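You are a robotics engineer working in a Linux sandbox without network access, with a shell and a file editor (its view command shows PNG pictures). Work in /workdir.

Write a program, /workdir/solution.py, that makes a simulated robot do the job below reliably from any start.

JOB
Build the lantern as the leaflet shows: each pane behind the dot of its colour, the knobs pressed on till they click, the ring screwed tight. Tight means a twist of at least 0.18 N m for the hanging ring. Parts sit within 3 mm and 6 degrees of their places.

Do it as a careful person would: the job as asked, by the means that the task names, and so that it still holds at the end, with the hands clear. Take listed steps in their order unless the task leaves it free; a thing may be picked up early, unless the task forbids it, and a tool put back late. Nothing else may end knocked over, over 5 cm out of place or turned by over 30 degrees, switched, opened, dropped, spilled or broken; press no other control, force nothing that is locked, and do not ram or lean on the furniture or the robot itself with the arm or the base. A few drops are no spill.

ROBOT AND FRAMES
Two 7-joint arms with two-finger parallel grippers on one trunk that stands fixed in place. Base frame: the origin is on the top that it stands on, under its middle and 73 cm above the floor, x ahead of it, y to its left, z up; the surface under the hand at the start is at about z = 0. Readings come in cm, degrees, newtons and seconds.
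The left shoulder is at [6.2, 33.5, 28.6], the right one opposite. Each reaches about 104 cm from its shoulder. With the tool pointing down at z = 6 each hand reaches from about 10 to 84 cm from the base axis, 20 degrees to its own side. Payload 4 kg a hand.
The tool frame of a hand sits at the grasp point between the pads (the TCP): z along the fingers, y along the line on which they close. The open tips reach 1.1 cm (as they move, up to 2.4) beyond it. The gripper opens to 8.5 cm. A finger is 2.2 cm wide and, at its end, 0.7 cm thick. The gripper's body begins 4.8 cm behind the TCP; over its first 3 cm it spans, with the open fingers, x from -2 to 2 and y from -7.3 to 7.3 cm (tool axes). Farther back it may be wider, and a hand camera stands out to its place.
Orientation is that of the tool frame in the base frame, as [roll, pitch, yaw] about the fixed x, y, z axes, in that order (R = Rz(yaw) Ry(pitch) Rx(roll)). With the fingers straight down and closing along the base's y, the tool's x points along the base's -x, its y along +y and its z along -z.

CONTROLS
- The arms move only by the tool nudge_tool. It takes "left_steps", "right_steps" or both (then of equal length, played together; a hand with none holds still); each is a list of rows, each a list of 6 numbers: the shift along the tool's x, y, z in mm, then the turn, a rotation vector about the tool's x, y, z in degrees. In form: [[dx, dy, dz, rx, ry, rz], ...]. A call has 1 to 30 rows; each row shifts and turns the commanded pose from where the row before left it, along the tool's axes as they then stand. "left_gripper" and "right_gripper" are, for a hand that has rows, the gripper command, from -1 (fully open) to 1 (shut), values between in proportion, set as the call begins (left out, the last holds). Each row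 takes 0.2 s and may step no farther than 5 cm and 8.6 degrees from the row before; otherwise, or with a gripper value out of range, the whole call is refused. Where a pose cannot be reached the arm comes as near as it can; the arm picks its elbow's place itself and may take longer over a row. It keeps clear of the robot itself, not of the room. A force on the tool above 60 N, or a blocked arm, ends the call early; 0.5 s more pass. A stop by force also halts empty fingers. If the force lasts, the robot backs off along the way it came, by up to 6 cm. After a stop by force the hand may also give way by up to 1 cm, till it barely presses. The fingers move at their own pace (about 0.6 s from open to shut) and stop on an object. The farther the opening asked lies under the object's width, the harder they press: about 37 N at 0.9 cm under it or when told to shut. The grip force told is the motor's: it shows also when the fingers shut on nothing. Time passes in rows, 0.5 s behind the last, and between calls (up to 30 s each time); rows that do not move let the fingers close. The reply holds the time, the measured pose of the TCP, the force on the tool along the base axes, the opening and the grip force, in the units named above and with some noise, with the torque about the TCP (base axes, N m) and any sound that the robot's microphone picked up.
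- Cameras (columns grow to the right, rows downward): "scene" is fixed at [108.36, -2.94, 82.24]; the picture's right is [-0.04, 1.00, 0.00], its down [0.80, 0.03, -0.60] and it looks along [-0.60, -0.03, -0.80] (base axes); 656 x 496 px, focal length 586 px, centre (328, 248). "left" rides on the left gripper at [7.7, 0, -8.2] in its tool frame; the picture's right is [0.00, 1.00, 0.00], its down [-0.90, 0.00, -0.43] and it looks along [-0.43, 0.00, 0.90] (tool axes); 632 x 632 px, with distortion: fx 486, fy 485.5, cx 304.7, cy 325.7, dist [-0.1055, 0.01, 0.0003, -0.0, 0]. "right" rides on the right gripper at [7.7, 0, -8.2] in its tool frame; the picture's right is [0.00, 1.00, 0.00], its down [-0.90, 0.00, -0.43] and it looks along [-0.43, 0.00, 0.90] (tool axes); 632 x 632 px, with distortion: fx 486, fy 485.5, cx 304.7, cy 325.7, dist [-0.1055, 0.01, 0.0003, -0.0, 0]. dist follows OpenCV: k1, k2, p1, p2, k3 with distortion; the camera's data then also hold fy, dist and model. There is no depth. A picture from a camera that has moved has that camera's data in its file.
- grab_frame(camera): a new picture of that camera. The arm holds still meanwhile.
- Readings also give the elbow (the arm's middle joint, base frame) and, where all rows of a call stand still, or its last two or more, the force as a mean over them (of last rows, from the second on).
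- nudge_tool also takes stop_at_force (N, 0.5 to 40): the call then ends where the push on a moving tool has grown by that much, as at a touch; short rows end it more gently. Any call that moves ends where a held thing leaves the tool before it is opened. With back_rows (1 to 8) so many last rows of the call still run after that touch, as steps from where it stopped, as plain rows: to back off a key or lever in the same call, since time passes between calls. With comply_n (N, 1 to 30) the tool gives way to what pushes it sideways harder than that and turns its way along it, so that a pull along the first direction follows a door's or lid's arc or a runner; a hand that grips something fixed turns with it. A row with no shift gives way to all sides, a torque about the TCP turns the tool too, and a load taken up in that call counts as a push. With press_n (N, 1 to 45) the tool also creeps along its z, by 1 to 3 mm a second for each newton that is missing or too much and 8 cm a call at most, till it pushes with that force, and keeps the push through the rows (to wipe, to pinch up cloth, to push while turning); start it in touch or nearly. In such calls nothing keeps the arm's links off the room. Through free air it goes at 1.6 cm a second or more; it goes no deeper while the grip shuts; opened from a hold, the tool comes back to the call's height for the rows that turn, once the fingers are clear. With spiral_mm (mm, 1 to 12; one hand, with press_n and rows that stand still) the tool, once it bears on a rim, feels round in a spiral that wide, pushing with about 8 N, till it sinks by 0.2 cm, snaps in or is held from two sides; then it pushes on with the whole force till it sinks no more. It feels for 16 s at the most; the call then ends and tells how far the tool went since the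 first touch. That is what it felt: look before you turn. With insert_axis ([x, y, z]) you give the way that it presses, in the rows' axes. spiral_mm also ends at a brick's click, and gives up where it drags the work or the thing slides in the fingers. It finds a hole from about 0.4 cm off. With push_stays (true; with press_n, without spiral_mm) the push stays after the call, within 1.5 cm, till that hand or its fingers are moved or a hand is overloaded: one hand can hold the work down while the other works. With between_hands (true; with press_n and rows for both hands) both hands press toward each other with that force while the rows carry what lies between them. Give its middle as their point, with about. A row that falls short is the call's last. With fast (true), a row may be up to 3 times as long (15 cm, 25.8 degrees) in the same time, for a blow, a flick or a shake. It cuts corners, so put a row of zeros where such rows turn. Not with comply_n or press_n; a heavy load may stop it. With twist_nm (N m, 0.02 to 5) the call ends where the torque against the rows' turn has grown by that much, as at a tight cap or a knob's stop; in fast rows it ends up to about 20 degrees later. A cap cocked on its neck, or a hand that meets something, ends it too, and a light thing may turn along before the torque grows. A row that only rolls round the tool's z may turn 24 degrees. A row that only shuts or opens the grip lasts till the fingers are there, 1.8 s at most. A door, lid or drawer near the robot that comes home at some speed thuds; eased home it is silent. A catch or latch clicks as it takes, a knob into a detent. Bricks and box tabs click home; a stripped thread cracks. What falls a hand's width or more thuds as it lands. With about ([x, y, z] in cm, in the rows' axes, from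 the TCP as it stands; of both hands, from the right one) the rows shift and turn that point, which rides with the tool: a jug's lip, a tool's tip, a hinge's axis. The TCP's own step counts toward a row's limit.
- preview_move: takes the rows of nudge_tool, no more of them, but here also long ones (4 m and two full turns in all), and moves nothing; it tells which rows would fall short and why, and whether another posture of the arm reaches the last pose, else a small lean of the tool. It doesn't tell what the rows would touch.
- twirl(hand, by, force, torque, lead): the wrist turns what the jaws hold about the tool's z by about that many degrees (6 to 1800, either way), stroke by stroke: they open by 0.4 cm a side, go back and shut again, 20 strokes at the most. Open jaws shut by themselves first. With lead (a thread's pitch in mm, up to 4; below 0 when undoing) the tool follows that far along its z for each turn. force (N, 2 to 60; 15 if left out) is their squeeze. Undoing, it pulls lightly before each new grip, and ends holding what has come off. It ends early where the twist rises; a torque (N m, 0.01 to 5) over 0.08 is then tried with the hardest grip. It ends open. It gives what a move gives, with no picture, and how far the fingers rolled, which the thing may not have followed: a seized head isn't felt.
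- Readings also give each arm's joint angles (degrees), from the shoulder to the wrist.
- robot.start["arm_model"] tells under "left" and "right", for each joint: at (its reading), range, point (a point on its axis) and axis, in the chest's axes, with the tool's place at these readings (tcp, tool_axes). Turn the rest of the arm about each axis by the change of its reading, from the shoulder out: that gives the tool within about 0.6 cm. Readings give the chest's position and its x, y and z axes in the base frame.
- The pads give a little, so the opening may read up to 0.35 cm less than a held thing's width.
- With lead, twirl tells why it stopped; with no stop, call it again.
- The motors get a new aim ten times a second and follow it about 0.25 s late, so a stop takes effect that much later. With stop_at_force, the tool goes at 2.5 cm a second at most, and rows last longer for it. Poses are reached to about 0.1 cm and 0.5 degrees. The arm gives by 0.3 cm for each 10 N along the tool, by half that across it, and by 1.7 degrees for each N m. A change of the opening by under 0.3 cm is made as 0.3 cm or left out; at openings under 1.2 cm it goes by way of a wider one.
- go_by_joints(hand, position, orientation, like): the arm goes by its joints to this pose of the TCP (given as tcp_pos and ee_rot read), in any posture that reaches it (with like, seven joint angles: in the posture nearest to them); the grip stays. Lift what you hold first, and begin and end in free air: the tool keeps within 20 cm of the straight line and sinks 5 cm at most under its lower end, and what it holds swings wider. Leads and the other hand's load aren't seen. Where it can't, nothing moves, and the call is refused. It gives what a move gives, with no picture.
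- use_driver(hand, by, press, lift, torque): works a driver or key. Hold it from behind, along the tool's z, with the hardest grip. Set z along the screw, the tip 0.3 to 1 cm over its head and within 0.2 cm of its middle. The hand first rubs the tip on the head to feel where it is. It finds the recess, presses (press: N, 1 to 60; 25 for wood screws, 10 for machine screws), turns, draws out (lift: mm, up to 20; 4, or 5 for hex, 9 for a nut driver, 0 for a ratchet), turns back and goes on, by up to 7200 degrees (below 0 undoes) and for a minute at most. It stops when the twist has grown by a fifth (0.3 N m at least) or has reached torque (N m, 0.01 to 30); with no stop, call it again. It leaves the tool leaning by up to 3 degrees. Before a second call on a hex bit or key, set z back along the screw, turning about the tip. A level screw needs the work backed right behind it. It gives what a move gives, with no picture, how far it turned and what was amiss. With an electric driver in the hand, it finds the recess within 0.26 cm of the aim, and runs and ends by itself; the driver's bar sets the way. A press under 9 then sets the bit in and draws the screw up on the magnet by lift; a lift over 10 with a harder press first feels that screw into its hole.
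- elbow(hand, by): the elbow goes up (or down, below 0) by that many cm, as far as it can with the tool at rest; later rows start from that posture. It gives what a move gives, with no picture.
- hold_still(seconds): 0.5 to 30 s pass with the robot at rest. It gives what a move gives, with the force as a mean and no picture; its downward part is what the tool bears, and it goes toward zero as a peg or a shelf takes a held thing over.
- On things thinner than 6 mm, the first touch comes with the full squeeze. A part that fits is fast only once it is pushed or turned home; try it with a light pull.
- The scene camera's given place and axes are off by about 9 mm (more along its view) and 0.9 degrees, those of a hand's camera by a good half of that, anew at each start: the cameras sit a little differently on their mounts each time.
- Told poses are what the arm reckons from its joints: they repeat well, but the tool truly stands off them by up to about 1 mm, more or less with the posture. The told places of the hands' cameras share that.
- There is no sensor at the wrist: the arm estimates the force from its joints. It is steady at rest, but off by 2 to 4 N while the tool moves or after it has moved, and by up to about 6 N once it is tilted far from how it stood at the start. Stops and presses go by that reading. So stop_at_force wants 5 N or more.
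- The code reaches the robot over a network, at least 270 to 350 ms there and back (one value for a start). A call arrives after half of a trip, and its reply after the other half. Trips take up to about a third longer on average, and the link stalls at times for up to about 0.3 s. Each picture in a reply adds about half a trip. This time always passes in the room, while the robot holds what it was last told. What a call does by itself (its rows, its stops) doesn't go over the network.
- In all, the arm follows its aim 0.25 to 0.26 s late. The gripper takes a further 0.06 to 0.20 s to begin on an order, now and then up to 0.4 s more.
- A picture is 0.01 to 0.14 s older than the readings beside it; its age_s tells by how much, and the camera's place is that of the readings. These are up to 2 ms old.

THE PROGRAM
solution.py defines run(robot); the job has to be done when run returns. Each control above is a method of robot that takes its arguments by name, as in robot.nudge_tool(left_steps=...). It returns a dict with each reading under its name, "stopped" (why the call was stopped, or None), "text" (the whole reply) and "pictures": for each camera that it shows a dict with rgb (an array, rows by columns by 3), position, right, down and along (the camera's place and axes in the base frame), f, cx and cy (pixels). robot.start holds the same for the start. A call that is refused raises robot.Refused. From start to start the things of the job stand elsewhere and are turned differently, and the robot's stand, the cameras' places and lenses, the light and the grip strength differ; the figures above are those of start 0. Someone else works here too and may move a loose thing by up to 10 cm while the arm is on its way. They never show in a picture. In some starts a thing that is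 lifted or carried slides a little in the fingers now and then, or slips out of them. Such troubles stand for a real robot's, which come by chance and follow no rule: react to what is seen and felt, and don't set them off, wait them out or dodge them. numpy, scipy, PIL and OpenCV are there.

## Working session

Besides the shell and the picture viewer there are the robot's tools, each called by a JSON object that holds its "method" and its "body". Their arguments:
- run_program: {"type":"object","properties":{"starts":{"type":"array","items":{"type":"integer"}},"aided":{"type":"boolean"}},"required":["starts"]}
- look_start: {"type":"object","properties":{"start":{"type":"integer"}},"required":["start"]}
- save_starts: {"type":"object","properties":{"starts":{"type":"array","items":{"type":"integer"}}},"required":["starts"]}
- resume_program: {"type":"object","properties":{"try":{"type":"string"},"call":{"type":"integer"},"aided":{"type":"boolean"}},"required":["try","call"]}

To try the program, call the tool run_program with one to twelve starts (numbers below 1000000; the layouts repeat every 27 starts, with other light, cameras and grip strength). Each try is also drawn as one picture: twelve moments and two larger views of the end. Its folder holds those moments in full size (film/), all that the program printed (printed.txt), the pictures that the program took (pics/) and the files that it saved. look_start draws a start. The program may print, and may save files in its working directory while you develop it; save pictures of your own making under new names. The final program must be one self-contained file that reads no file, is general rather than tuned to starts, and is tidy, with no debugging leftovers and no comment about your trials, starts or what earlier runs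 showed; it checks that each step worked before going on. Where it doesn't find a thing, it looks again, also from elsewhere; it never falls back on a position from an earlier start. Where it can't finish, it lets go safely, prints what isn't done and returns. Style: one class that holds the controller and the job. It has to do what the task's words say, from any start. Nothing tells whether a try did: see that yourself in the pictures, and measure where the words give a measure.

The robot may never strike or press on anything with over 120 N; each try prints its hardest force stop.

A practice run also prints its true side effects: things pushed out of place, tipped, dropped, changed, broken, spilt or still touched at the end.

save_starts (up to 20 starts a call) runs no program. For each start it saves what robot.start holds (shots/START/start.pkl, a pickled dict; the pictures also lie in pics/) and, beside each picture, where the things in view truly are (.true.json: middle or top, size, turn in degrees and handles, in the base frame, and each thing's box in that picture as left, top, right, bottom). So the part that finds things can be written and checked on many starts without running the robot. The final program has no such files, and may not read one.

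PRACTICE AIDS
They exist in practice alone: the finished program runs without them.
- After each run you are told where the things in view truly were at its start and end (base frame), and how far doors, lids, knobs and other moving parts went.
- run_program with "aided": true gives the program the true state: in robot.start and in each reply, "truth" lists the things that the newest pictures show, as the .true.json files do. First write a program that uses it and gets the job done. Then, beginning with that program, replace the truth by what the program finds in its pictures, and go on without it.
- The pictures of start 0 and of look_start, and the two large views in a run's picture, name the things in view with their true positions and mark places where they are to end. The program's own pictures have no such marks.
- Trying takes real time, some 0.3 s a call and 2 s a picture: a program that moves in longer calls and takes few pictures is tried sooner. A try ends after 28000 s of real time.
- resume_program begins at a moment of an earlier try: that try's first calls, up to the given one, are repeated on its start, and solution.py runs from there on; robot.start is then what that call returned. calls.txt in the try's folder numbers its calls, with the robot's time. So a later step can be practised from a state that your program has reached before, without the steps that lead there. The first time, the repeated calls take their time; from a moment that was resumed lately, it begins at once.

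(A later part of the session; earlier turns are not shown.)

```bash
cd /workdir && cat src/a_geometry.py
```

```text
"""Builds the stained-glass lantern of the leaflet with a two-armed robot.

Every part is described by a few convex pieces. Their outlines are fitted to the pictures of the
hand cameras to find the part on the table, in the fingers and on its seat; the same pieces keep the
hands clear of the room. Lengths are in cm, angles in degrees, poses are 4 x 4 matrices.
"""
import functools
import itertools
import math
from types import SimpleNamespace

import cv2
import numpy as np
from scipy import ndimage
from scipy.spatial import ConvexHull
from scipy.spatial.transform import Rotation

X, Y, Z = np.eye(3)
HANDS = ('left', 'right')
OTHER = {'left': 'right', 'right': 'left'}


# ---------------------------------------------------------------- poses

def shift(offset):
    pose = np.eye(4)
    pose[:3, 3] = offset
    return pose


def turn(axis, degrees=1.0):
    """Rotation by the vector axis * degrees."""
    pose = np.eye(4)
    pose[:3, :3] = cv2.Rodrigues(np.asarray(axis, float) * math.radians(degrees))[0]
    return pose


def pose_of(origin, y, z):
    """The pose at origin with this z axis and a y axis as near to y as can be."""
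    z = unit(z)
    y = unit(y - z * (z @ y))
    pose = shift(origin)
    pose[:3, :3] = np.column_stack([np.cross(y, z), y, z])
    return pose


def moved(pose, offset, rotation=(0, 0, 0)):
    """The pose, shifted and turned about its own origin, both along the base axes."""
    result = turn(rotation) @ pose
    result[:3, 3] = pose[:3, 3] + offset
    return result


def inverse(pose):
    return np.linalg.inv(pose)


def carry(pose, points):
    return np.asarray(points, float) @ pose[:3, :3].T + pose[:3, 3]


def difference(start, goal):
    """Shift and rotation vector from one pose to another, along the base axes."""
    rotation = np.degrees(cv2.Rodrigues(goal[:3, :3] @ start[:3, :3].T)[0][:, 0])
    return goal[:3, 3] - start[:3, 3], rotation


def distance(a, b):
    return float(np.linalg.norm(a[:3, 3] - b[:3, 3]))


def unit(vector):
    return np.asarray(vector, float) / np.linalg.norm(vector)


def heading(degrees):
    return np.array([math.cos(math.radians(degrees)), math.sin(math.radians(degrees)), 0.0])


def bearing(vector):
    return math.degrees(math.atan2(vector[1], vector[0]))


def angle(a, b):
    return math.degrees(math.acos(np.clip(unit(a) @ unit(b), -1, 1)))


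def tilt(pose):
    return angle(pose[:3, 2], Z)


def levelled(pose, height):
    """The pose, set upright at this height."""
    return shift([*pose[:2, 3], height]) @ turn(Z, bearing(pose[:3, 0]))


def between(start, goal, share):
    offset, rotation = difference(start, goal)
    return moved(start, offset * share, rotation * share)


# ---------------------------------------------------------------- shapes

def circle(radius, height, sides=24):
    return np.array([radius * heading(360 * i / sides) + height * Z for i in range(sides)])


def lathe(*profile, sides=24):
    """A convex solid of revolution from (radius, height) pairs."""
    return np.vstack([circle(radius, height, sides) for radius, height in profile])


def box(xs, ys, zs):
    return np.array(list(itertools.product(xs, ys, zs)), float)


def around(points, count, first=0.0):
    """Copies of a piece, spread evenly round the z axis."""
    return [carry(turn(Z, first + 360 * i / count), points) for i in range(count)]


def hoop(section, count):
    """Convex segments of a ring about z whose cross-section is given as (radius, height) pairs."""
    half = 180 / count
    stretch = 1 + math.radians(half) ** 2 / 3
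    return around([r * stretch * heading(a) + h * Z for r, h in section for a in (-half, half)], count)


def solid(pieces):
    """The faces of convex pieces: rows of outward normal and offset, and each piece's first row."""
    faces = [np.unique(ConvexHull(piece).equations.round(4), axis=0) for piece in pieces]
    return np.vstack(faces), np.cumsum([0] + [len(f) for f in faces[:-1]])


def depth_outside(body, points):
    """About how far each point lies outside a solid; below zero within it."""
    faces, firsts = body
    return np.maximum.reduceat(points @ faces[:, :3].T + faces[:, 3], firsts, axis=1).min(axis=1)


def behind(body, eye, points):
    """Which points a solid hides from the eye."""
    faces, firsts = body
    start = faces[:, :3] @ eye + faces[:, 3]
    rate = (points - eye) @ faces[:, :3].T + 1e-9
    crossing = -start / rate
    enters = np.maximum.reduceat(np.where(rate < 0, crossing, 0), firsts, axis=1)
    leaves = np.minimum.reduceat(np.where(rate > 0, crossing, 0.99), firsts, axis=1)
    return (enters < np.minimum(leaves, 0.99)).any(axis=1)


def skin(pieces, spacing=0.9):
    """Points that cover the surface of convex pieces."""
    points = []
    for piece in pieces:
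        for a, b, c in piece[ConvexHull(piece).simplices]:
            n = math.ceil(max(np.linalg.norm([b - a, c - a, c - b], axis=1)) / spacing)
            i, j = np.nonzero(np.add.outer(np.arange(n + 1), np.arange(n + 1)) <= n)
            points.append(a + np.outer(i, b - a) / n + np.outer(j, c - a) / n)
    points = np.vstack(points)
    return points[np.unique(np.round(points / (0.6 * spacing)), axis=0, return_index=True)[1]]


def shape(bulk, spacing=0.9):
    """Something that hides and obstructs, made of convex pieces."""
    return SimpleNamespace(bulk=bulk, corners=np.vstack(bulk), body=solid(bulk), skin=skin(bulk, spacing))


def model(name, looks, bulk, core, rests, falls=(), opaque=False, holder=None, spacing=0.9, **details):
    """A kind of thing.

    looks: (material, convex piece) pairs whose outline is looked for; bulk: its coarse shape, which
    hides some of that outline if opaque; core: (material, point) pairs that a search tests; rests:
    the poses it may lie in; falls: those it may end in when it drops among other things; holder: the
    shape of what it may stand in.
    """
    ends = np.cumsum([0] + [len(piece) for _, piece in looks])
    return SimpleNamespace(
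        name=name, points=np.vstack([piece for _, piece in looks]), core=core, rests=rests, falls=list(falls),
        opaque=opaque, holder=holder, top=np.vstack(bulk)[:, 2].max() * Z,
        pieces=[(material, a, b) for (material, _), a, b in zip(looks, ends, ends[1:])],
        **vars(shape(bulk, spacing)), **details)


def made_of(material, pieces):
    return [(material, np.asarray(piece, float)) for piece in pieces]


def spun(pose, span, step):
    return [turn(Z, yaw) @ pose for yaw in np.arange(0, span, step)]


def on_side(height, slope=0.0):
    """Poses of a thing that lies on its side with its origin at this height."""
    return spun(shift(height * Z) @ turn(X, 90 + slope), 360, 20)


def along_axis(*heights):
    return [height * Z for height in heights]


def grip(height, closing, width, cover, lying=False, low=False, early=0.0):
    """A way to hold a part.

    height: where on its axis; closing: along which of its axes (None: any way across); width: how wide
    it is there; cover: how far the finger tips pass that point; lying: it only serves for a part that
    lies; low: the tips go down to the table, but no farther; early: how high over its seat the part is let go.
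    """
    return SimpleNamespace(height=height, closing=closing, width=width, cover=cover, lying=lying or low, low=low,
                           early=early)


UPRIGHT = [np.eye(4)]
BOARD = 0.8
FLOOR, POST_TOP, COLLAR, EAVES, PIN_TOP = 1.8, 12.6, 13.8, 13.88, 15.2
PIN_CIRCLE, DOT_CIRCLE, GROOVE = 8.1, 7.7, 6.13
COLOURS = ('red', 'gold', 'green', 'blue')
PEG = lathe((0.38, FLOOR), (0.38, 3.3), (0.28, 3.4), sides=12)
COLLARS = around(lathe((0.6, 13.4), (0.6, COLLAR), sides=12) + PIN_CIRCLE * X, 4, 45)
PINS = around(lathe((0.22, COLLAR), (0.22, 15.05), (0.14, PIN_TOP), sides=8) + PIN_CIRCLE * X, 4, 45)
DOTS = list(zip(COLOURS * 2, around(circle(0.63, FLOOR + 0.05, 16) + DOT_CIRCLE * X, 8, 22.5)))
FRAME = model(
    'frame', DOTS + made_of('gold', COLLARS + PINS + [PEG]),
    [lathe((9.4, 0), (9.4, FLOOR), sides=8)]
    + around(box((5.95, 7.05), (-0.8, 0.8), (FLOOR, POST_TOP)), 8)
    + around(box((5.75, 6.5), (-2.2, 2.2), (FLOOR, FLOOR + 0.6)), 8, 22.5)
    + around(lathe((0.35, FLOOR), (0.35, 13.4), (0.2, PIN_TOP), sides=4) + PIN_CIRCLE * X, 4, 45),
    [(colour, dot.mean(axis=0)) for colour, dot in DOTS] + made_of('gold', around([PIN_CIRCLE, 0, COLLAR], 4, 45)),
    spun(np.eye(4), 180, 3), opaque=True, symmetry=180)
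CAGE = shape(FRAME.bulk[1:])

CANDLESTICK = model(
    'candlestick',
    made_of('gold', [lathe((1.9, 0), (1.9, 0.4)), lathe((0.88, 0.4), (0.88, 1.8), (0.55, 2.6)),
                     lathe((0.55, 2.6), (0.85, 3.45), (0.55, 4.3)), lathe((0.55, 4.3), (1.0, 4.8)),
                     lathe((1.9, 4.8), (1.9, 5.2)), lathe((1.33, 5.2), (1.33, 7.5))]),
    [lathe((1.9, 0), (1.9, 0.4), sides=8), lathe((0.85, 0.4), (0.85, 4.8), sides=6),
     lathe((1.9, 4.8), (1.9, 5.2), sides=8), lathe((1.33, 5.2), (1.33, 7.5), sides=8)],
    made_of('gold', [*along_axis(1, 2, 3.5, 5, 6, 7), *circle(1.3, 0.3, 6), *circle(1.3, 5, 6), *circle(0.8, 7, 6)]),
    UPRIGHT + on_side(1.9), symmetry=0,
    grips=[grip(6.85, None, 2.66, 1.2), grip(2.9, None, 1.75, 0.9)])

PAN = model(
    'drip pan', made_of('steel', hoop([(2.8, 1.1), (2.45, 1.1), (1.42, 0.25)], 20)),
    [lathe((2.8, 0), (2.8, 1.1), sides=10)], made_of('steel', circle(2.1, 0.7, 12)),
    UPRIGHT, symmetry=0, grips=[grip(0.65, None, 5.6, 0.45)])

CANDLE = model(
    'candle', made_of('wax', [lathe((1.0, 0), (1.0, 4.65))]),
    [lathe((1.0, 0), (1.0, 5.0), sides=8)],
    made_of('wax', [*circle(0.5, 1.4, 3), *circle(0.5, 2.5, 3), *circle(0.5, 3.5, 3), *circle(0.5, 4.5, 3)]),
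    UPRIGHT + on_side(1.0), holder=shape([lathe((1.6, 0), (1.6, 1.3), sides=8)]), symmetry=0,
    grips=[grip(3.9, None, 2.0, 0.8), grip(2.5, None, 2.0, 0.8)])

HOLDER = shape([box((-2.9, 2.9), (-1.0, 1.0), (0, 2.0))])
SHEET = box((-2.2, 2.2), (-0.15, 0.15), (0, 12))
UPSIDE_DOWN = shift(12 * Z) @ turn(X, 180)
PANES = {colour: model(
    f'{colour} pane'.replace('gold', 'yellow'), made_of(colour, [SHEET]), [SHEET],
    made_of(colour, box((-1.7, 0, 1.7), (0,), (3, 6, 9, 10.5, 11.6))),
    spun(np.eye(4), 180, 10) + on_side(0.15),
    [pose for slope in (-16, -38, -60) for pose in on_side(0.15, slope)]
    + [pose @ turn(Z, 90) for slope in (0, -12) for pose in on_side(2.2, slope)], holder=HOLDER, symmetry=180,
    grips=[grip(11.0, Y, 0.3, 0.8)] + [grip(height, X, 4.4, 0.5, low=True) for height in (6, 3.5, 1.2)]
    + [grip(1.0, Y, 0.3, 0.8, lying=True), grip(10.9, X, 4.4, 0.8, early=1.2)])
    for colour in COLOURS}

STAR = [shift([4.39, 0, 1.7]) @ turn(Y, 42) @ turn(Z, 45 * i) for i in range(4)]
STARS = [piece for pose in STAR
         for piece in around(carry(pose, [0.85 * X, 0.41 * Y, -0.85 * X, -0.41 * Y]), 8, 22.5)]
STUD = lathe((0.29, 6.2), (0.29, 8.25), (0.2, 8.4), sides=12)
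SHELL = [lathe((7.35, 0), (7.35, 0.3), sides=8), lathe((6.1, 0.3), (2.3, 3.4), sides=8),
         lathe((2.6, 3.4), (2.6, 3.8), sides=8)]
ROOF = model(
    'roof', made_of('gold', STARS + [STUD]) + made_of('steel', SHELL + [lathe((1.55, 3.8), (1.55, 6.2))] + around(
        lathe((0.9, 0), (0.9, 0.3), sides=16) + PIN_CIRCLE * X, 4, 45)),
    SHELL + [lathe((1.55, 3.8), (1.55, 6.2), sides=8), lathe((0.3, 6.2), (0.3, 8.4), sides=4)]
    + around(lathe((0.9, 0), (0.9, 0.3), sides=6) + PIN_CIRCLE * X, 4, 45),
    made_of('gold', around([4.39, 0, 1.7], 8, 22.5) + along_axis(7.3))
    + made_of('steel', around([6.3, 0, 0.3], 8, 22.5) + around([8.6, 0, 0.3], 4, 45) + around([7.6, 0, 0.3], 4, 45)),
    spun(np.eye(4), 90, 5), opaque=True, spacing=0.5, symmetry=90, grips=[grip(5.2, None, 3.1, 1.0)])

ROOFED_FRAME = model(
    'lantern', DOTS + made_of('gold', PINS + [piece + EAVES * Z for piece in STARS + [STUD]]),
    FRAME.bulk + [piece + EAVES * Z for piece in ROOF.bulk],
    FRAME.core + [(material, point + EAVES * Z) for material, point in ROOF.core],
    FRAME.rests, opaque=True, symmetry=180)

KNOB = model(
    'knob', made_of('gold', [lathe((0.75, 0), (0.75, 1.2), (0.6, 1.6), (0.33, 1.95), (0.05, 2.15))]),
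    [lathe((0.75, 0), (0.75, 1.3), (0.2, 2.1), sides=6)],
    made_of('gold', [*circle(0.5, 0.3, 4), *circle(0.5, 1.1, 4), *along_axis(1.8)]),
    UPRIGHT + on_side(0.75), symmetry=0,
    grips=[grip(height, None, 1.5, 0.55, early=0.25) for height in (0.95, 1.15)]
    + [grip(1.07, Z, 2.15, 0.55, lying=True)])

TOOTH = [[r, y, 1.0] for r in (1.75, 2.05) for y in (-0.42, 0.42)] + [[1.75, 0, 1.7], [2.05, 0, 1.7]]
CROWN = model(
    'crown', made_of('gold', hoop([(1.65, 0), (2.12, 0), (2.12, 1), (1.65, 1)], 16) + around(TOOTH, 12)),
    hoop([(1.65, 0), (2.0, 0), (2.0, 1.5), (1.65, 1.5)], 8), made_of('gold', circle(1.9, 0.8, 12)),
    spun(np.eye(4), 30, 10), symmetry=0, grips=[grip(0.65, None, 4.24, 0.45)])

HOOD = model(
    'smoke hood', made_of('copper', [lathe((2.6, 0), (2.6, 0.6), (0.35, 1.2))]),
    [lathe((2.6, 0), (2.6, 0.6), (0.4, 1.2), sides=10)], made_of('copper', [*circle(2.1, 0.6, 8), *circle(1, 0.8, 4)]),
    UPRIGHT, symmetry=0, grips=[grip(0.4, None, 5.2, 0.28)])

NUT = (0.88, 0), (0.88, 1.05), (0.45, 1.5)
LOOP = shift(2.7 * Z) @ turn(X, 90)
RING = model(
    'ring', made_of('gold', [lathe(*NUT)] + [
        carry(LOOP, piece) for piece in hoop([(1.2 + x, y) for x, y, _ in circle(0.28, 0, 8)], 12)]),
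    [lathe(*NUT, sides=8), carry(LOOP, lathe((1.46, -0.22), (1.46, 0.22), sides=8))],
    made_of('gold', [*circle(0.5, 0.3, 4), *circle(0.5, 1.0, 4), *carry(LOOP, circle(1.2, 0, 10))]),
    spun(np.eye(4), 180, 20) + on_side(1.06, 11), symmetry=180,
    grips=[grip(3.1, Y, 0.55, 1.0), grip(0.1, None, 1.76, 0.65, lying=True), grip(2.7, X, 2.92, 0.6, low=True)])
PASSED_ON = [RING, *PANES.values()]


def nearest_alike(kind, pose, reference):
    """Of the poses in which a thing looks the same, the one that is turned least from a reference."""
    spin = bearing(reference[:3, 0] @ pose[:3, :3])
    return pose @ turn(Z, kind.symmetry * round(spin / kind.symmetry) if kind.symmetry else spin)


def seat(step, kind, pose, host=None, depth=2.0, caught=0.8, toll=0.0, onward=None):
    """A place for a part: the leaflet's step, what goes there, its pose in the frame, onto what it
    slides, from how high, from which height on it can no longer fall off, and what speaks against it.
    A place in the air has onward: how the part is to sit in the hand that takes it over there."""
    return SimpleNamespace(step=step, kind=kind, pose=pose, host=host, depth=depth, caught=caught, toll=toll,
                           onward=onward)


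SEATS = [
    seat(2, CANDLESTICK, shift(FLOOR * Z), FRAME, 1.6, 0.8),
    seat(3, PAN, shift((FLOOR + 5.25) * Z), CANDLESTICK, 2.25, 1.4),
    seat(4, CANDLE, shift((FLOOR + 6.0) * Z), CANDLESTICK, 1.5, 0.9),
    *[seat(5, PANES[colour], turn(Z, 22.5 + 45 * i) @ shift([GROOVE, 0, FLOOR]) @ turn(Z, 90), FRAME,
           POST_TOP - FLOOR, 7.0) for i, colour in enumerate(COLOURS * 2)],
    seat(6, ROOF, shift(EAVES * Z), FRAME, PIN_TOP - EAVES, 0.65),
    *[seat(7, KNOB, shift(PIN_CIRCLE * heading(45 + 90 * i) + (EAVES + 0.3) * Z), FRAME, 1.05, 0.7) for i in range(4)],
    seat(8, CROWN, shift((EAVES + 3.8) * Z), ROOF, 2.4, 1.4),
    seat(9, HOOD, shift((EAVES + 6.2) * Z), ROOF, 2.2, 1.3),
    seat(10, RING, shift((EAVES + 7.45) * Z), ROOF, 1.0, 1.3)]
```

```bash
cd /workdir && cat src/b_vision.py src/c_arm.py
```

```text
# ---------------------------------------------------------------- the hand

OPEN = 8.5
CAMERA_MOUNT = pose_of([7.7, 0, -8.2], np.array([-0.9, 0, -0.43]), [-0.43, 0, 0.9])


def finger_reach(width):
    """How far the finger tips pass the TCP at this opening."""
    return math.sqrt(5.75 ** 2 - (width / 2 - 0.55) ** 2) - 3.32


@functools.lru_cache(maxsize=None)
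def hand_shape(millimetres):
    inner, tip = millimetres / 20, finger_reach(millimetres / 10)
    finger = [box((-1.1, 1.1), (inner, inner + 0.75), (tip - 3.8, tip)),
              np.vstack([box((-0.8, 0.8), (inner + 0.5, inner + 1.2), (tip - 1.2,)),
                         box((-1.3, 1.3), (inner + 0.1, inner + 1.6), (tip - 4.0,))]),
              np.vstack([box((-1.95, 1.95), (inner, inner + 1.6), (tip - 4.4,)), box((-1.95, 1.95), (0.8, 3.8), (-9.0,))]),
              np.vstack([box((-1.35, 1.35), (inner, inner + 1.6), (tip - 4.0,)),
                         box((-1.35, 1.35), (inner + 3.3,), (tip - 4.8, tip - 6.0)),
                         box((-1.35, 1.35), (0.8, 6.8), (-9.0,))])]
    front = finger + [piece * [1, -1, 1] for piece in finger] + [box((-3.2, 3.2), (-3.0, 3.0), (-9.0, -6.2))]
    back = [lathe((4.9, -9.0), (4.9, -36.0), sides=8), box((3.0, 10.4), (-2.8, 2.8), (-13.5, -7.2))]
    return SimpleNamespace(**vars(shape(front + back, 3.0)), front=shape(front, 3.0), tips=np.vstack(front[0:8:4]))


def gripper(width):
    """The hand in its tool frame at an opening: fingers, links and body in front, then wrist and camera."""
    return hand_shape(round(10 * float(np.clip(width, 0, OPEN))))


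# ---------------------------------------------------------------- pictures

TABLE_TINT = np.array([0.875, 1.0, 0.9], np.float32)
CELL = 0.4
GRID = np.stack(np.meshgrid(np.arange(0, 100, CELL), np.arange(-76, 64, CELL), [0.0], indexing='ij'), axis=-1)[:, :, 0]
MATERIALS = {
    'gold': lambda warm, yellow, light: ramp(yellow - warm / 3, 0.17, 0.32) * band(warm, 0.04, 0.42, 0.1),
    'red': lambda warm, yellow, light: ramp(warm - yellow, 0.04, 0.22) * ramp(warm, 0.12, 0.25),
    'green': lambda warm, yellow, light: ramp(yellow - 0.8 * warm, 0.23, 0.42) * ramp(warm, 0.18, 0.06),
    'blue': lambda warm, yellow, light: ramp(yellow, 0.0, -0.17),
    'copper': lambda warm, yellow, light: ramp(warm, 0.26, 0.36) * band(yellow, 0.1, 0.28, 0.07),
    'wax': lambda warm, yellow, light: (
        band(warm, 0.0, 0.11, 0.06) * band(yellow, 0.1, 0.21, 0.04) * ramp(light, 0.4, 0.6)),
    'steel': lambda warm, yellow, light: (
        band(warm, -0.04, 0.04, 0.06) * ramp(yellow, 0.12, 0.06) * ramp(light, 0.3, 0.6)),
    'table': lambda warm, yellow, light: (
        band(warm, -0.17, -0.09, 0.04) * band(yellow, 0.06, 0.15, 0.04) * ramp(light, 0.4, 0.6)),
    'wood': lambda warm, yellow, light: (
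        band(warm, 0.17, 0.3, 0.04) * band(yellow, 0.1, 0.22, 0.05) * ramp(light, 0.8, 0.65)),
    'paper': lambda warm, yellow, light: (
        band(warm, -0.03, 0.06, 0.04) * band(yellow, -0.03, 0.06, 0.04) * ramp(light, 0.55, 0.8)),
}


def ramp(values, zero, one):
    return np.clip((values - zero) / (one - zero), 0, 1)


def band(values, low, high, soft):
    return ramp(values, low - soft, low) * ramp(values, high + soft, high)


def table_colour(rgb):
    """The mean colour of the mint table top in a picture, or None if little of it shows."""
    pixels = cv2.blur(rgb, (5, 5))[::4, ::4].reshape(-1, 3).astype(np.float32) + 1
    red, blue = pixels[:, 0] / pixels[:, 1], pixels[:, 2] / pixels[:, 1]
    mint = (red > 0.76) & (red < 0.945) & (blue > 0.76) & (blue < 1.0) & (pixels[:, 1] > 95)
    return np.median(pixels[mint], axis=0) if mint.mean() > 0.08 else None


def likeness(view, material):
    """For each pixel, from 0 to 255, how much it looks like a material."""
    if material not in view.maps:
        r, g, b = cv2.split(cv2.GaussianBlur(view.rgb.astype(np.float32), (3, 3), 0.6) * view.gain)
        top = np.maximum(np.maximum(r, g), b) + 0.04
        view.maps[material] = (255 * MATERIALS[material]((r - g) / top, (g - b) / top, g)).astype(np.uint8)
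    return view.maps[material]


def project(view, points, camera=None):
    """Base-frame points in pixels of an ideal lens, counted from the picture's centre."""
    camera = view.camera if camera is None else camera
    local = (points - camera[:3, 3]) @ camera[:3, :3]
    return view.focus * local[..., :2] / np.maximum(local[..., 2:], 0.5)


def to_pixels(view, ideal):
    k1, k2, p1, p2, _ = view.distortion
    x, y = np.moveaxis(ideal / view.focus, -1, 0)
    r2 = np.minimum(x * x + y * y, 2.0)
    scale = 1 + k1 * r2 + k2 * r2 * r2
    bent = [x * scale + 2 * p1 * x * y + p2 * (r2 + 2 * x * x), y * scale + p1 * (r2 + 2 * y * y) + 2 * p2 * x * y]
    return (np.stack(bent, axis=-1) * view.focus + view.centre).astype(np.float32)


def sample(image, pixels):
    """The image's values, scaled to 1, at a 2-D array of pixel places; zero outside it."""
    return cv2.remap(image, pixels, None, cv2.INTER_LINEAR) / np.float32(255)


def uncovered(view, screens):
    """Where a picture shows none of these (shape, pose) pairs."""
    free = np.full(view.rgb.shape[:2], 255, np.uint8)
    for thing, pose in screens + view.screens:
        for piece in thing.bulk:
            pixels = to_pixels(view, project(view, carry(pose, piece))).clip(-3000, 3000)
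            cv2.fillConvexPoly(free, cv2.convexHull(pixels.round().astype(np.int32)), 0)
    return cv2.erode(free, np.ones((7, 7)))


def outline(view, kind, pose, spacing=3.0):
    """Points of a thing's outline in a picture: in its own frame, with normals and materials."""
    ideal = project(view, carry(pose, kind.points)).clip(-2000, 2000)
    corner = np.clip(ideal.min(axis=0), -450, 450) - 4
    size = (np.clip(ideal.max(axis=0), -450, 450) + 5 - corner).astype(int)
    ideal = (ideal - corner).astype(np.float32)
    materials = list(dict.fromkeys(material for material, _, _ in kind.pieces))
    masks = np.zeros((len(materials), size[1] * 2, size[0] * 2), np.uint8)
    edges = []
    for material, first, last in kind.pieces:
        hull = cv2.convexHull(ideal[first:last], returnPoints=False)[:, 0] + first
        cv2.fillConvexPoly(masks[materials.index(material)], (ideal[hull] * 32).astype(np.int32), 1, shift=4)
        edges += zip(hull, [*hull[1:], hull[0]], itertools.repeat(materials.index(material)))
    a, b, numbers = np.array(edges).T
    step = ideal[b] - ideal[a]
    length = np.minimum(np.linalg.norm(step, axis=1), 1000)
    ends = np.cumsum(length)
    places = np.arange(spacing / 2, ends[-1], spacing)
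    edge = np.searchsorted(ends, places)
    share = 1 - (ends[edge] - places)[:, None] / length[edge, None]
    normals = step[edge, ::-1] * [1, -1] / np.linalg.norm(step[edge], axis=1)[:, None]
    column, row = np.round(2 * (ideal[a[edge]] + share * step[edge] + 1.2 * normals)).astype(int).T
    keep = (column >= 0) & (row >= 0) & (column < masks.shape[2]) & (row < masks.shape[1])
    keep[keep] = masks[numbers[edge][keep], row[keep], column[keep]] == 0
    points = kind.points[a[edge]] * (1 - share) + kind.points[b[edge]] * share
    return points[keep], normals[keep], np.array(materials)[numbers[edge][keep]]


def match_edges(view, kind, pose, reach, screens):
    """Looks across a thing's expected outline, up to reach cm, for the edge of its material."""
    points, normals, materials = outline(view, kind, pose)
    world = carry(pose, points)
    ideal = project(view, world)
    pixels = to_pixels(view, ideal)
    keep = np.all((pixels > 6) & (pixels < np.array(view.rgb.shape[1::-1]) - 7), axis=1)
    for thing, place in screens + view.screens + ([(kind, pose)] if kind.opaque else []):
        local = inverse(place)
        keep[keep] = ~behind(thing.body, carry(local, view.camera[:3, 3]), carry(local, world[keep]))
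    points, normals, materials, ideal = points[keep], normals[keep], materials[keep], ideal[keep]
    zoom = view.focus[0] / distance(view.camera, pose)
    reach = int(np.clip(round(reach * zoom), 3, 24))
    offsets = np.arange(-reach - 3, reach + 4.0)
    profiles = np.zeros((len(points), len(offsets)), np.float32)
    lines = to_pixels(view, ideal[:, None] + normals[:, None] * offsets[:, None])
    for material in set(materials):
        profiles[materials == material] = sample(likeness(view, material), lines[materials == material])
    fall = ndimage.correlate1d(profiles, np.array([0.4, 0.6, 0, -0.6, -0.4]), axis=1)[:, 2:-2]
    best = np.argmax(fall[:, 1:-1] * (1 - 0.4 * np.abs(offsets[3:-3]) / (reach + 1)), axis=1)
    before, peak, after = (fall[np.arange(len(best)), best + i] for i in range(3))
    offset = best - reach + np.clip((after - before) / (2 * np.maximum(2 * peak - before - after, 1e-3)), -0.5, 0.5)
    weight = ramp(peak, 0.15, 0.45)
    return SimpleNamespace(view=view, points=points, normals=normals, reach=reach, weight=weight,
                           found=ideal + normals * offset[:, None],
                           borne=weight * ramp(np.abs(offset) / max(1, 0.04 * zoom), 2.5, 1.2))


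def misfit(match, pose, camera=None):
    """How many pixels the outline at a pose lies off the matched edges."""
    return np.sum((project(match.view, carry(pose, match.points), camera) - match.found) * match.normals, axis=1)


def robust_fit(errors, weights, values, slack, scale):
    """Gauss-Newton steps that shrink errors(values), heed outliers little and keep values near zero."""
    for _ in range(3):
        error = errors(values)
        slopes = np.column_stack([(errors(values + 0.01 * e) - error) / 0.01 for e in np.eye(len(values))])
        weighted = slopes.T * (0.3 * weights / (1 + (error / scale) ** 2) ** 2)
        stiffness = np.diag(1 / np.square(slack))
        values = values - np.linalg.solve(weighted @ slopes + stiffness, weighted @ error + stiffness @ values)
    return values


def agreement(views, kind, pose, screens, reach=0.12, doubt=8):
    """The share of a thing's visible outline that the pictures bear out; so many points are counted
    against it in any case."""
    borne = np.concatenate([match_edges(view, kind, pose, reach, screens).borne for view in views])
    return float(borne.sum() / (len(borne) + doubt))


def fit(views, kind, pose, slack, screens, hinge=None, reach=0.7):
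    """Fits a thing's pose to pictures. slack: how far it may well shift along and turn about the axes
    of hinge. A seventh unknown takes up by how many pixels the pictures swell its outline."""
    hinge = shift(pose[:3, 3]) if hinge is None else hinge
    local = inverse(hinge) @ pose

    def posed(values):
        return hinge @ shift(values[:3]) @ turn(values[3:6]) @ local

    values = np.zeros(7)
    for span in np.geomspace(reach, 0.1, 5):
        matches = [match_edges(view, kind, posed(values), span, screens) for view in views]
        values = robust_fit(
            lambda v: np.concatenate([misfit(match, posed(v)) for match in matches]) + v[6],
            np.concatenate([match.weight for match in matches]), values, (*slack, 0.7),
            np.concatenate([np.full(len(match.weight), 0.5 * match.reach) for match in matches]))
    return posed(values), agreement(views, kind, posed(values), screens)


def window(centre, radius):
    """The part of the grid round a point."""
    return GRID[np.abs(GRID[:, 0, 0] - centre[0]) < radius][:, np.abs(GRID[0, :, 1] - centre[1]) < radius]


def cells(points):
    """The grid cells under points."""
    index = np.round((np.asarray(points)[..., :2] - GRID[0, 0, :2]) / CELL).astype(int)
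    return tuple(np.moveaxis(np.clip(index, 0, np.array(GRID.shape[:2]) - 1), -1, 0))


def disc(radius):
    size = 2 * round(radius / CELL) + 1
    return cv2.getStructuringElement(cv2.MORPH_ELLIPSE, (size, size))


def layers(views, grid, screens):
    """Returns layer(material, level): a map that tells for each cell of a grid, at the height
    level * CELL, how much the pictures agree on that material there."""
    masks = [uncovered(view, screens) for view in views]

    @functools.lru_cache(maxsize=None)
    def layer(material, level):
        pixels = [to_pixels(view, project(view, grid + level * CELL * Z)) for view in views]
        seen = [sample(mask, places) for mask, places in zip(masks, pixels)]
        votes = sum(sample(likeness(view, material), p) * s for view, p, s in zip(views, pixels, seen))
        return votes / np.maximum(sum(seen), min(2, len(views)))
    return layer


def guesses(layer, grid, kind, region, supports, fallen=False):
    """Poses within a region of a grid where a thing's core points lie in its materials, best first."""
    found = []
    for rest, support in itertools.product(kind.rests + (kind.falls if fallen else []), supports):
        score = np.zeros(region.shape, np.float32)
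        for material, point in kind.core:
            i, j, level = np.round((carry(rest, point) + support * Z) / CELL).astype(int)
            score += np.roll(layer(material, level), (-i, -j), axis=(0, 1))
        score = (cv2.GaussianBlur(score, (3, 3), 0.6) - 0.7 * cv2.blur(score, (15, 15))) * region / len(kind.core)
        for _ in range(3 if len(kind.rests) > 3 else 8):
            i, j = np.unravel_index(np.argmax(score), score.shape)
            found.append((score[i, j], shift(grid[i, j] + support * Z) @ rest))
            score[max(i - 5, 0):i + 6, max(j - 5, 0):j + 6] = 0
    return [pose for score, pose in sorted(found, key=lambda f: -f[0]) if score > 0.1]


def with_holder(kind, pose, screens):
    """The screens, and the holder that may hide the foot of a standing thing."""
    return screens + [(kind.holder, pose)] if kind.holder and tilt(pose) < 12 else screens


def settled(kind, pose):
    """The nearest pose in which a thing rests on the table, a board or the frame's base."""
    rest = min(kind.rests, key=lambda rest: abs(tilt(rest) - tilt(pose)))
    axis, middle = 0 if stands(rest) else 2, kind.corners.mean(axis=0)
    rest = turn(Z, bearing(pose[:3, axis]) - bearing(rest[:3, axis])) @ rest
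    offset = carry(pose, middle) - carry(rest, middle)
    return moved(rest, [*offset[:2], min((0.0, BOARD, FLOOR), key=lambda level: abs(level - offset[2]))])


def fit_at_rest(views, kind, pose, screens, reach=0.7):
    """Fits a loose thing, taking it to rest on something level unless it clearly does not."""
    screens = with_holder(kind, pose, screens)
    slack = (1, 1, 0.5, 10, 10, 20) if len(views) > 1 else (1, 1, 0.02, 0.2, 0.2, 20)
    pose, quality = fit(views, kind, pose, slack, screens, reach=reach)
    rest = settled(kind, pose)
    if abs(tilt(rest) - tilt(pose)) < 15 and distance(rest, pose) < 0.9:
        rest, borne = fit(views, kind, rest, (1, 1, 0.03, 0.01, 0.01, 20), screens, reach=0.3)
        if borne > quality - 0.06:
            return rest, borne
    return pose, quality


def detect(views, kind, grid, region, screens, fallen):
    """The pose within a region of a grid at which a thing best explains the pictures, and how well. One
    that may have fallen is also looked for aslant, on the frame's base and on top of the holders."""
    supports = (0.0, BOARD, FLOOR, BOARD + 2) if fallen else (0.0, BOARD)
    poses = guesses(layers(views, grid, screens), grid, kind, region, supports, fallen)[:60]
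    poses.sort(key=lambda pose: -agreement(views, kind, pose, with_holder(kind, pose, screens), 0.3))
    fits = [fit_at_rest(views, kind, pose, screens) for pose in poses[:14 if fallen else 5]]
    if fits and fallen and kind.falls:
        best = max(fits, key=lambda found: found[1])[0]
        fits += [fit_at_rest(views, kind, best @ shift(slide * Z), screens) for slide in (-2.4, -1.2, 1.2, 2.4)]
    return max(fits, key=lambda found: found[1], default=(None, 0.0))


def blobs(mask, least_area):
    """The connected patches of a grid mask that cover at least this many square cm."""
    labels, count = ndimage.label(mask)
    return [labels == i for i in range(1, count + 1) if np.sum(labels == i) * CELL ** 2 >= least_area]


def hull_of(mask):
    filled = np.zeros(mask.shape, np.uint8)
    if mask.any():
        cv2.fillConvexPoly(filled, cv2.convexHull(cv2.findNonZero(mask.astype(np.uint8))), 1)
    return filled > 0


def opened(mask, radius):
    return cv2.morphologyEx(mask.astype(np.uint8), cv2.MORPH_OPEN, disc(radius)) > 0


def leaflet_heights(points):
    """How high the leaflet stands over the points of its footprint: it rises from the long side that
    faces away from the robot."""
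    outward = max((heading(yaw) for yaw in range(-90, 90, 2)),
                  key=lambda way: np.sum(points @ way > np.max(points @ way) - 2.5))
    return np.minimum(3 + 1.5 * (np.max(points @ outward) - points @ outward), 26)


def chart(views, screens):
    """Maps the table: its extent, where it is bare, and how high boards and bulky things stand on it."""
    layer = layers(views, GRID, screens)
    nothing = np.zeros(GRID.shape[:2], bool)
    bare = layer('table', 0) > 0.3
    top = hull_of(functools.reduce(np.logical_or, blobs(opened(bare, 0.8), 120), nothing))
    wood = cv2.blur(layer('wood', 2), (5, 5)) > 0.4
    boards = functools.reduce(np.logical_or, map(hull_of, blobs(opened(wood & top, 1.2), 150)), nothing)
    taken = nothing.copy()
    for thing, pose in screens:
        under = nothing.copy()
        under[cells(carry(pose, thing.corners))] = True
        taken |= hull_of(under)
    heights = BOARD * cv2.erode(boards.astype(np.uint8), disc(1.0))
    for patch in blobs(opened(top & ~bare & ~boards & ~taken, 3.0), 280):
        patch = hull_of(patch)
        heights[patch] = leaflet_heights(GRID[patch]) if layer('paper', 0)[patch].mean() > 0.2 else 12.0
    return SimpleNamespace(top=top, bare=bare & top, heights=heights)


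# ---------------------------------------------------------------- the arm

WRIST, LINK_RADIUS = 31.0, 6.5
COLUMN = lathe(*[(7.5, height) for height in range(0, 60, 3)], sides=16)
STILL = [0.0] * 6
LOWEST_JOINTS = np.array([-165, -120, -170, 14, -170, 12, -165])
HIGHEST_JOINTS = np.array([165, 120, 170, 141, 170, 113, 165])


def read_arm(start, hand):
    """An arm's joint axes in the base frame, which way its last joint rolls the tool, and points on the
    columns that carry the arms."""
    told = start['arm_model'][hand]
    chest = pose_of(start['chest position'], *np.array(start['chest axes'], float)[1:])
    points = carry(chest, told['point'])
    return SimpleNamespace(
        at=told['at'], points=points, axes=[unit(chest[:3, :3] @ axis) for axis in told['axis']],
        shoulder=np.array([*points[0, :2], points[1, 2]]), floor=np.zeros(GRID.shape[:2]),
        columns=np.vstack([COLUMN + points[0] * [1, side, 0] for side in (1, -1)]),
        spin=np.sign(np.dot(told['axis'][6], told['tool_axes'][2])),
        tool=chest @ pose_of(told['tcp'], *np.array(told['tool_axes'], float)[1:]))


def forward(arm, joints):
    """The tool's pose at these joint angles, with each joint's axis and a point on it."""
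    pose, axes, points = np.eye(4), [], []
    for axis, point, at, joint in zip(arm.axes, arm.points, arm.at, joints):
        axes.append(pose[:3, :3] @ axis)
        points.append(carry(pose, point))
        step = turn(axis, joint - at)
        step[:3, 3] = point - step[:3, :3] @ point
        pose = pose @ step
    return pose @ arm.tool, np.array(axes), np.array(points)


def wrist_from_shoulder(arm, tool):
    return tool[:3, 3] - WRIST * tool[:3, 2] - arm.shoulder


def spare(joints):
    return np.minimum(joints - LOWEST_JOINTS, HIGHEST_JOINTS - joints)


def links_clear(arm, points):
    """Whether the upper arm and the forearm stay above the arm's floor, given the points of its joints."""
    links = np.vstack([np.linspace(arm.shoulder, points[3], 8)[2:], np.linspace(points[3], points[5], 6)])
    return bool(np.all(links[:, 2] > arm.floor[cells(links)]))


def solve(arm, tool):
    """Joint angles with the elbow up that reach a tool pose, all but the last within limits and with the
    links clear of the room; or None."""
    wrist = wrist_from_shoulder(arm, tool)
    if not 22 < np.linalg.norm(wrist) < 72:
        return None
    joints = np.array([np.sign(arm.axes[0][2]) * bearing(wrist), 30, 0, 80, 0, 70, 0])
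    pose, axes, _ = forward(arm, joints)
    joints[6] = bearing(tool[:3, 0] @ pose[:3, :3]) * np.sign(axes[6] @ pose[:3, 2])
    used = [0, 1, 3, 4, 5, 6]
    for _ in range(25):
        pose, axes, points = forward(arm, joints)
        offset, rotation = difference(pose, tool)
        error = np.concatenate([offset, 20 * np.radians(rotation)])
        if np.abs(error).max() < 0.05:
            joints = (joints + 180) % 360 - 180
            return joints if spare(joints)[:6].min() > 0 and links_clear(arm, points) else None
        slopes = np.hstack([np.cross(axes, pose[:3, 3] - points), 20 * axes])[used]
        step = np.degrees(np.linalg.solve(slopes @ slopes.T + np.eye(6), slopes @ error))
        joints[used] += step * min(1, 30 / np.abs(step).max())
    return None


def strain(arm, tool):
    """How near to its limits the arm comes at a tool pose: 0 when at ease, infinite out of reach."""
    joints = solve(arm, tool) if gap(gripper(OPEN / 2), tool, arm.columns) > 2.5 else None
    if joints is None or spare(joints).min() < 0:
        return math.inf
    return float(np.sum(ramp(spare(joints), 25, 0) ** 2))


def rows_between(start, goal, pace, swing=6.0):
    """Rows for nudge_tool that lead straight from one tool pose to another and come to rest there."""
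    offset, rotation = difference(start, goal)
    count = math.ceil(max(np.linalg.norm(offset) / pace, np.linalg.norm(rotation) / swing, 1))
    axes = [between(start, goal, i / count)[:3, :3] for i in range(count)]
    return [(np.concatenate([10 * offset @ a, rotation @ a]) / count).tolist() for a in axes] + [STILL]


def rolls(degrees, step):
    """Rows for nudge_tool that turn the tool about its own axis and come to rest."""
    count = math.ceil(abs(degrees) / step)
    return [[0.0] * 5 + [float(degrees / count)]] * count + [STILL] * 2


def gap(thing, pose, points):
    """The least distance, up to 3 cm, between a shape at a pose and some points."""
    local = carry(inverse(pose), points)
    near = np.all((local > thing.corners.min(axis=0) - 3) & (local < thing.corners.max(axis=0) + 3), axis=1)
    return float(depth_outside(thing.body, local[near]).min(initial=3.0))


def headroom(thing, pose, heights):
    """How far a shape at a pose stays above a height map."""
    points = carry(pose, np.vstack([thing.skin, thing.corners]))
    return float(np.min(points[:, 2] - heights[cells(points)]))


def backed(tool, length):
    return tool @ shift(-length * Z)


def raised(pose, height):
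    return moved(pose, height * Z)


def stands(pose):
    return tilt(pose) < 40
```

```bash
cd /workdir && awk 'length>120 {print FILENAME":"FNR": "length}' src/*.py; cat tmp/ed.py
```

```text
src/b_vision.py:20: 123
src/d_job.py:148: 121
src/d_job.py:452: 121
src/d_job.py:534: 122
src/d_job.py:583: 126
src/d_job.py:612: 122
def edit(path, *pairs):
    p='/workdir/'+path; s=open(p).read()
    for a,b in zip(pairs[::2],pairs[1::2]):
        assert s.count(a)==1, (s.count(a), a)
        s=s.replace(a,b)
    open(p,'w').write(s)
def method(name, new, path='src/d_job.py', indent='    '):
    "replace a def (method or function) by new text"
    import re
    p='/workdir/'+path; s=open(p).read()
    m=re.search(r'^'+indent+r'def '+name+r'\(.*?(?=^'+(indent+r'(?:def |@|# ---)|^\S' if indent else r'(?!\s|$)')+r'|\Z)', s, re.S|re.M)
    assert m, name
    old=m.group(0); tail=old[len(old.rstrip('\n')):]
    s=s[:m.start()]+(new.strip('\n')+tail if new.strip() else '')+s[m.end():]
    open(p,'w').write(s)
```

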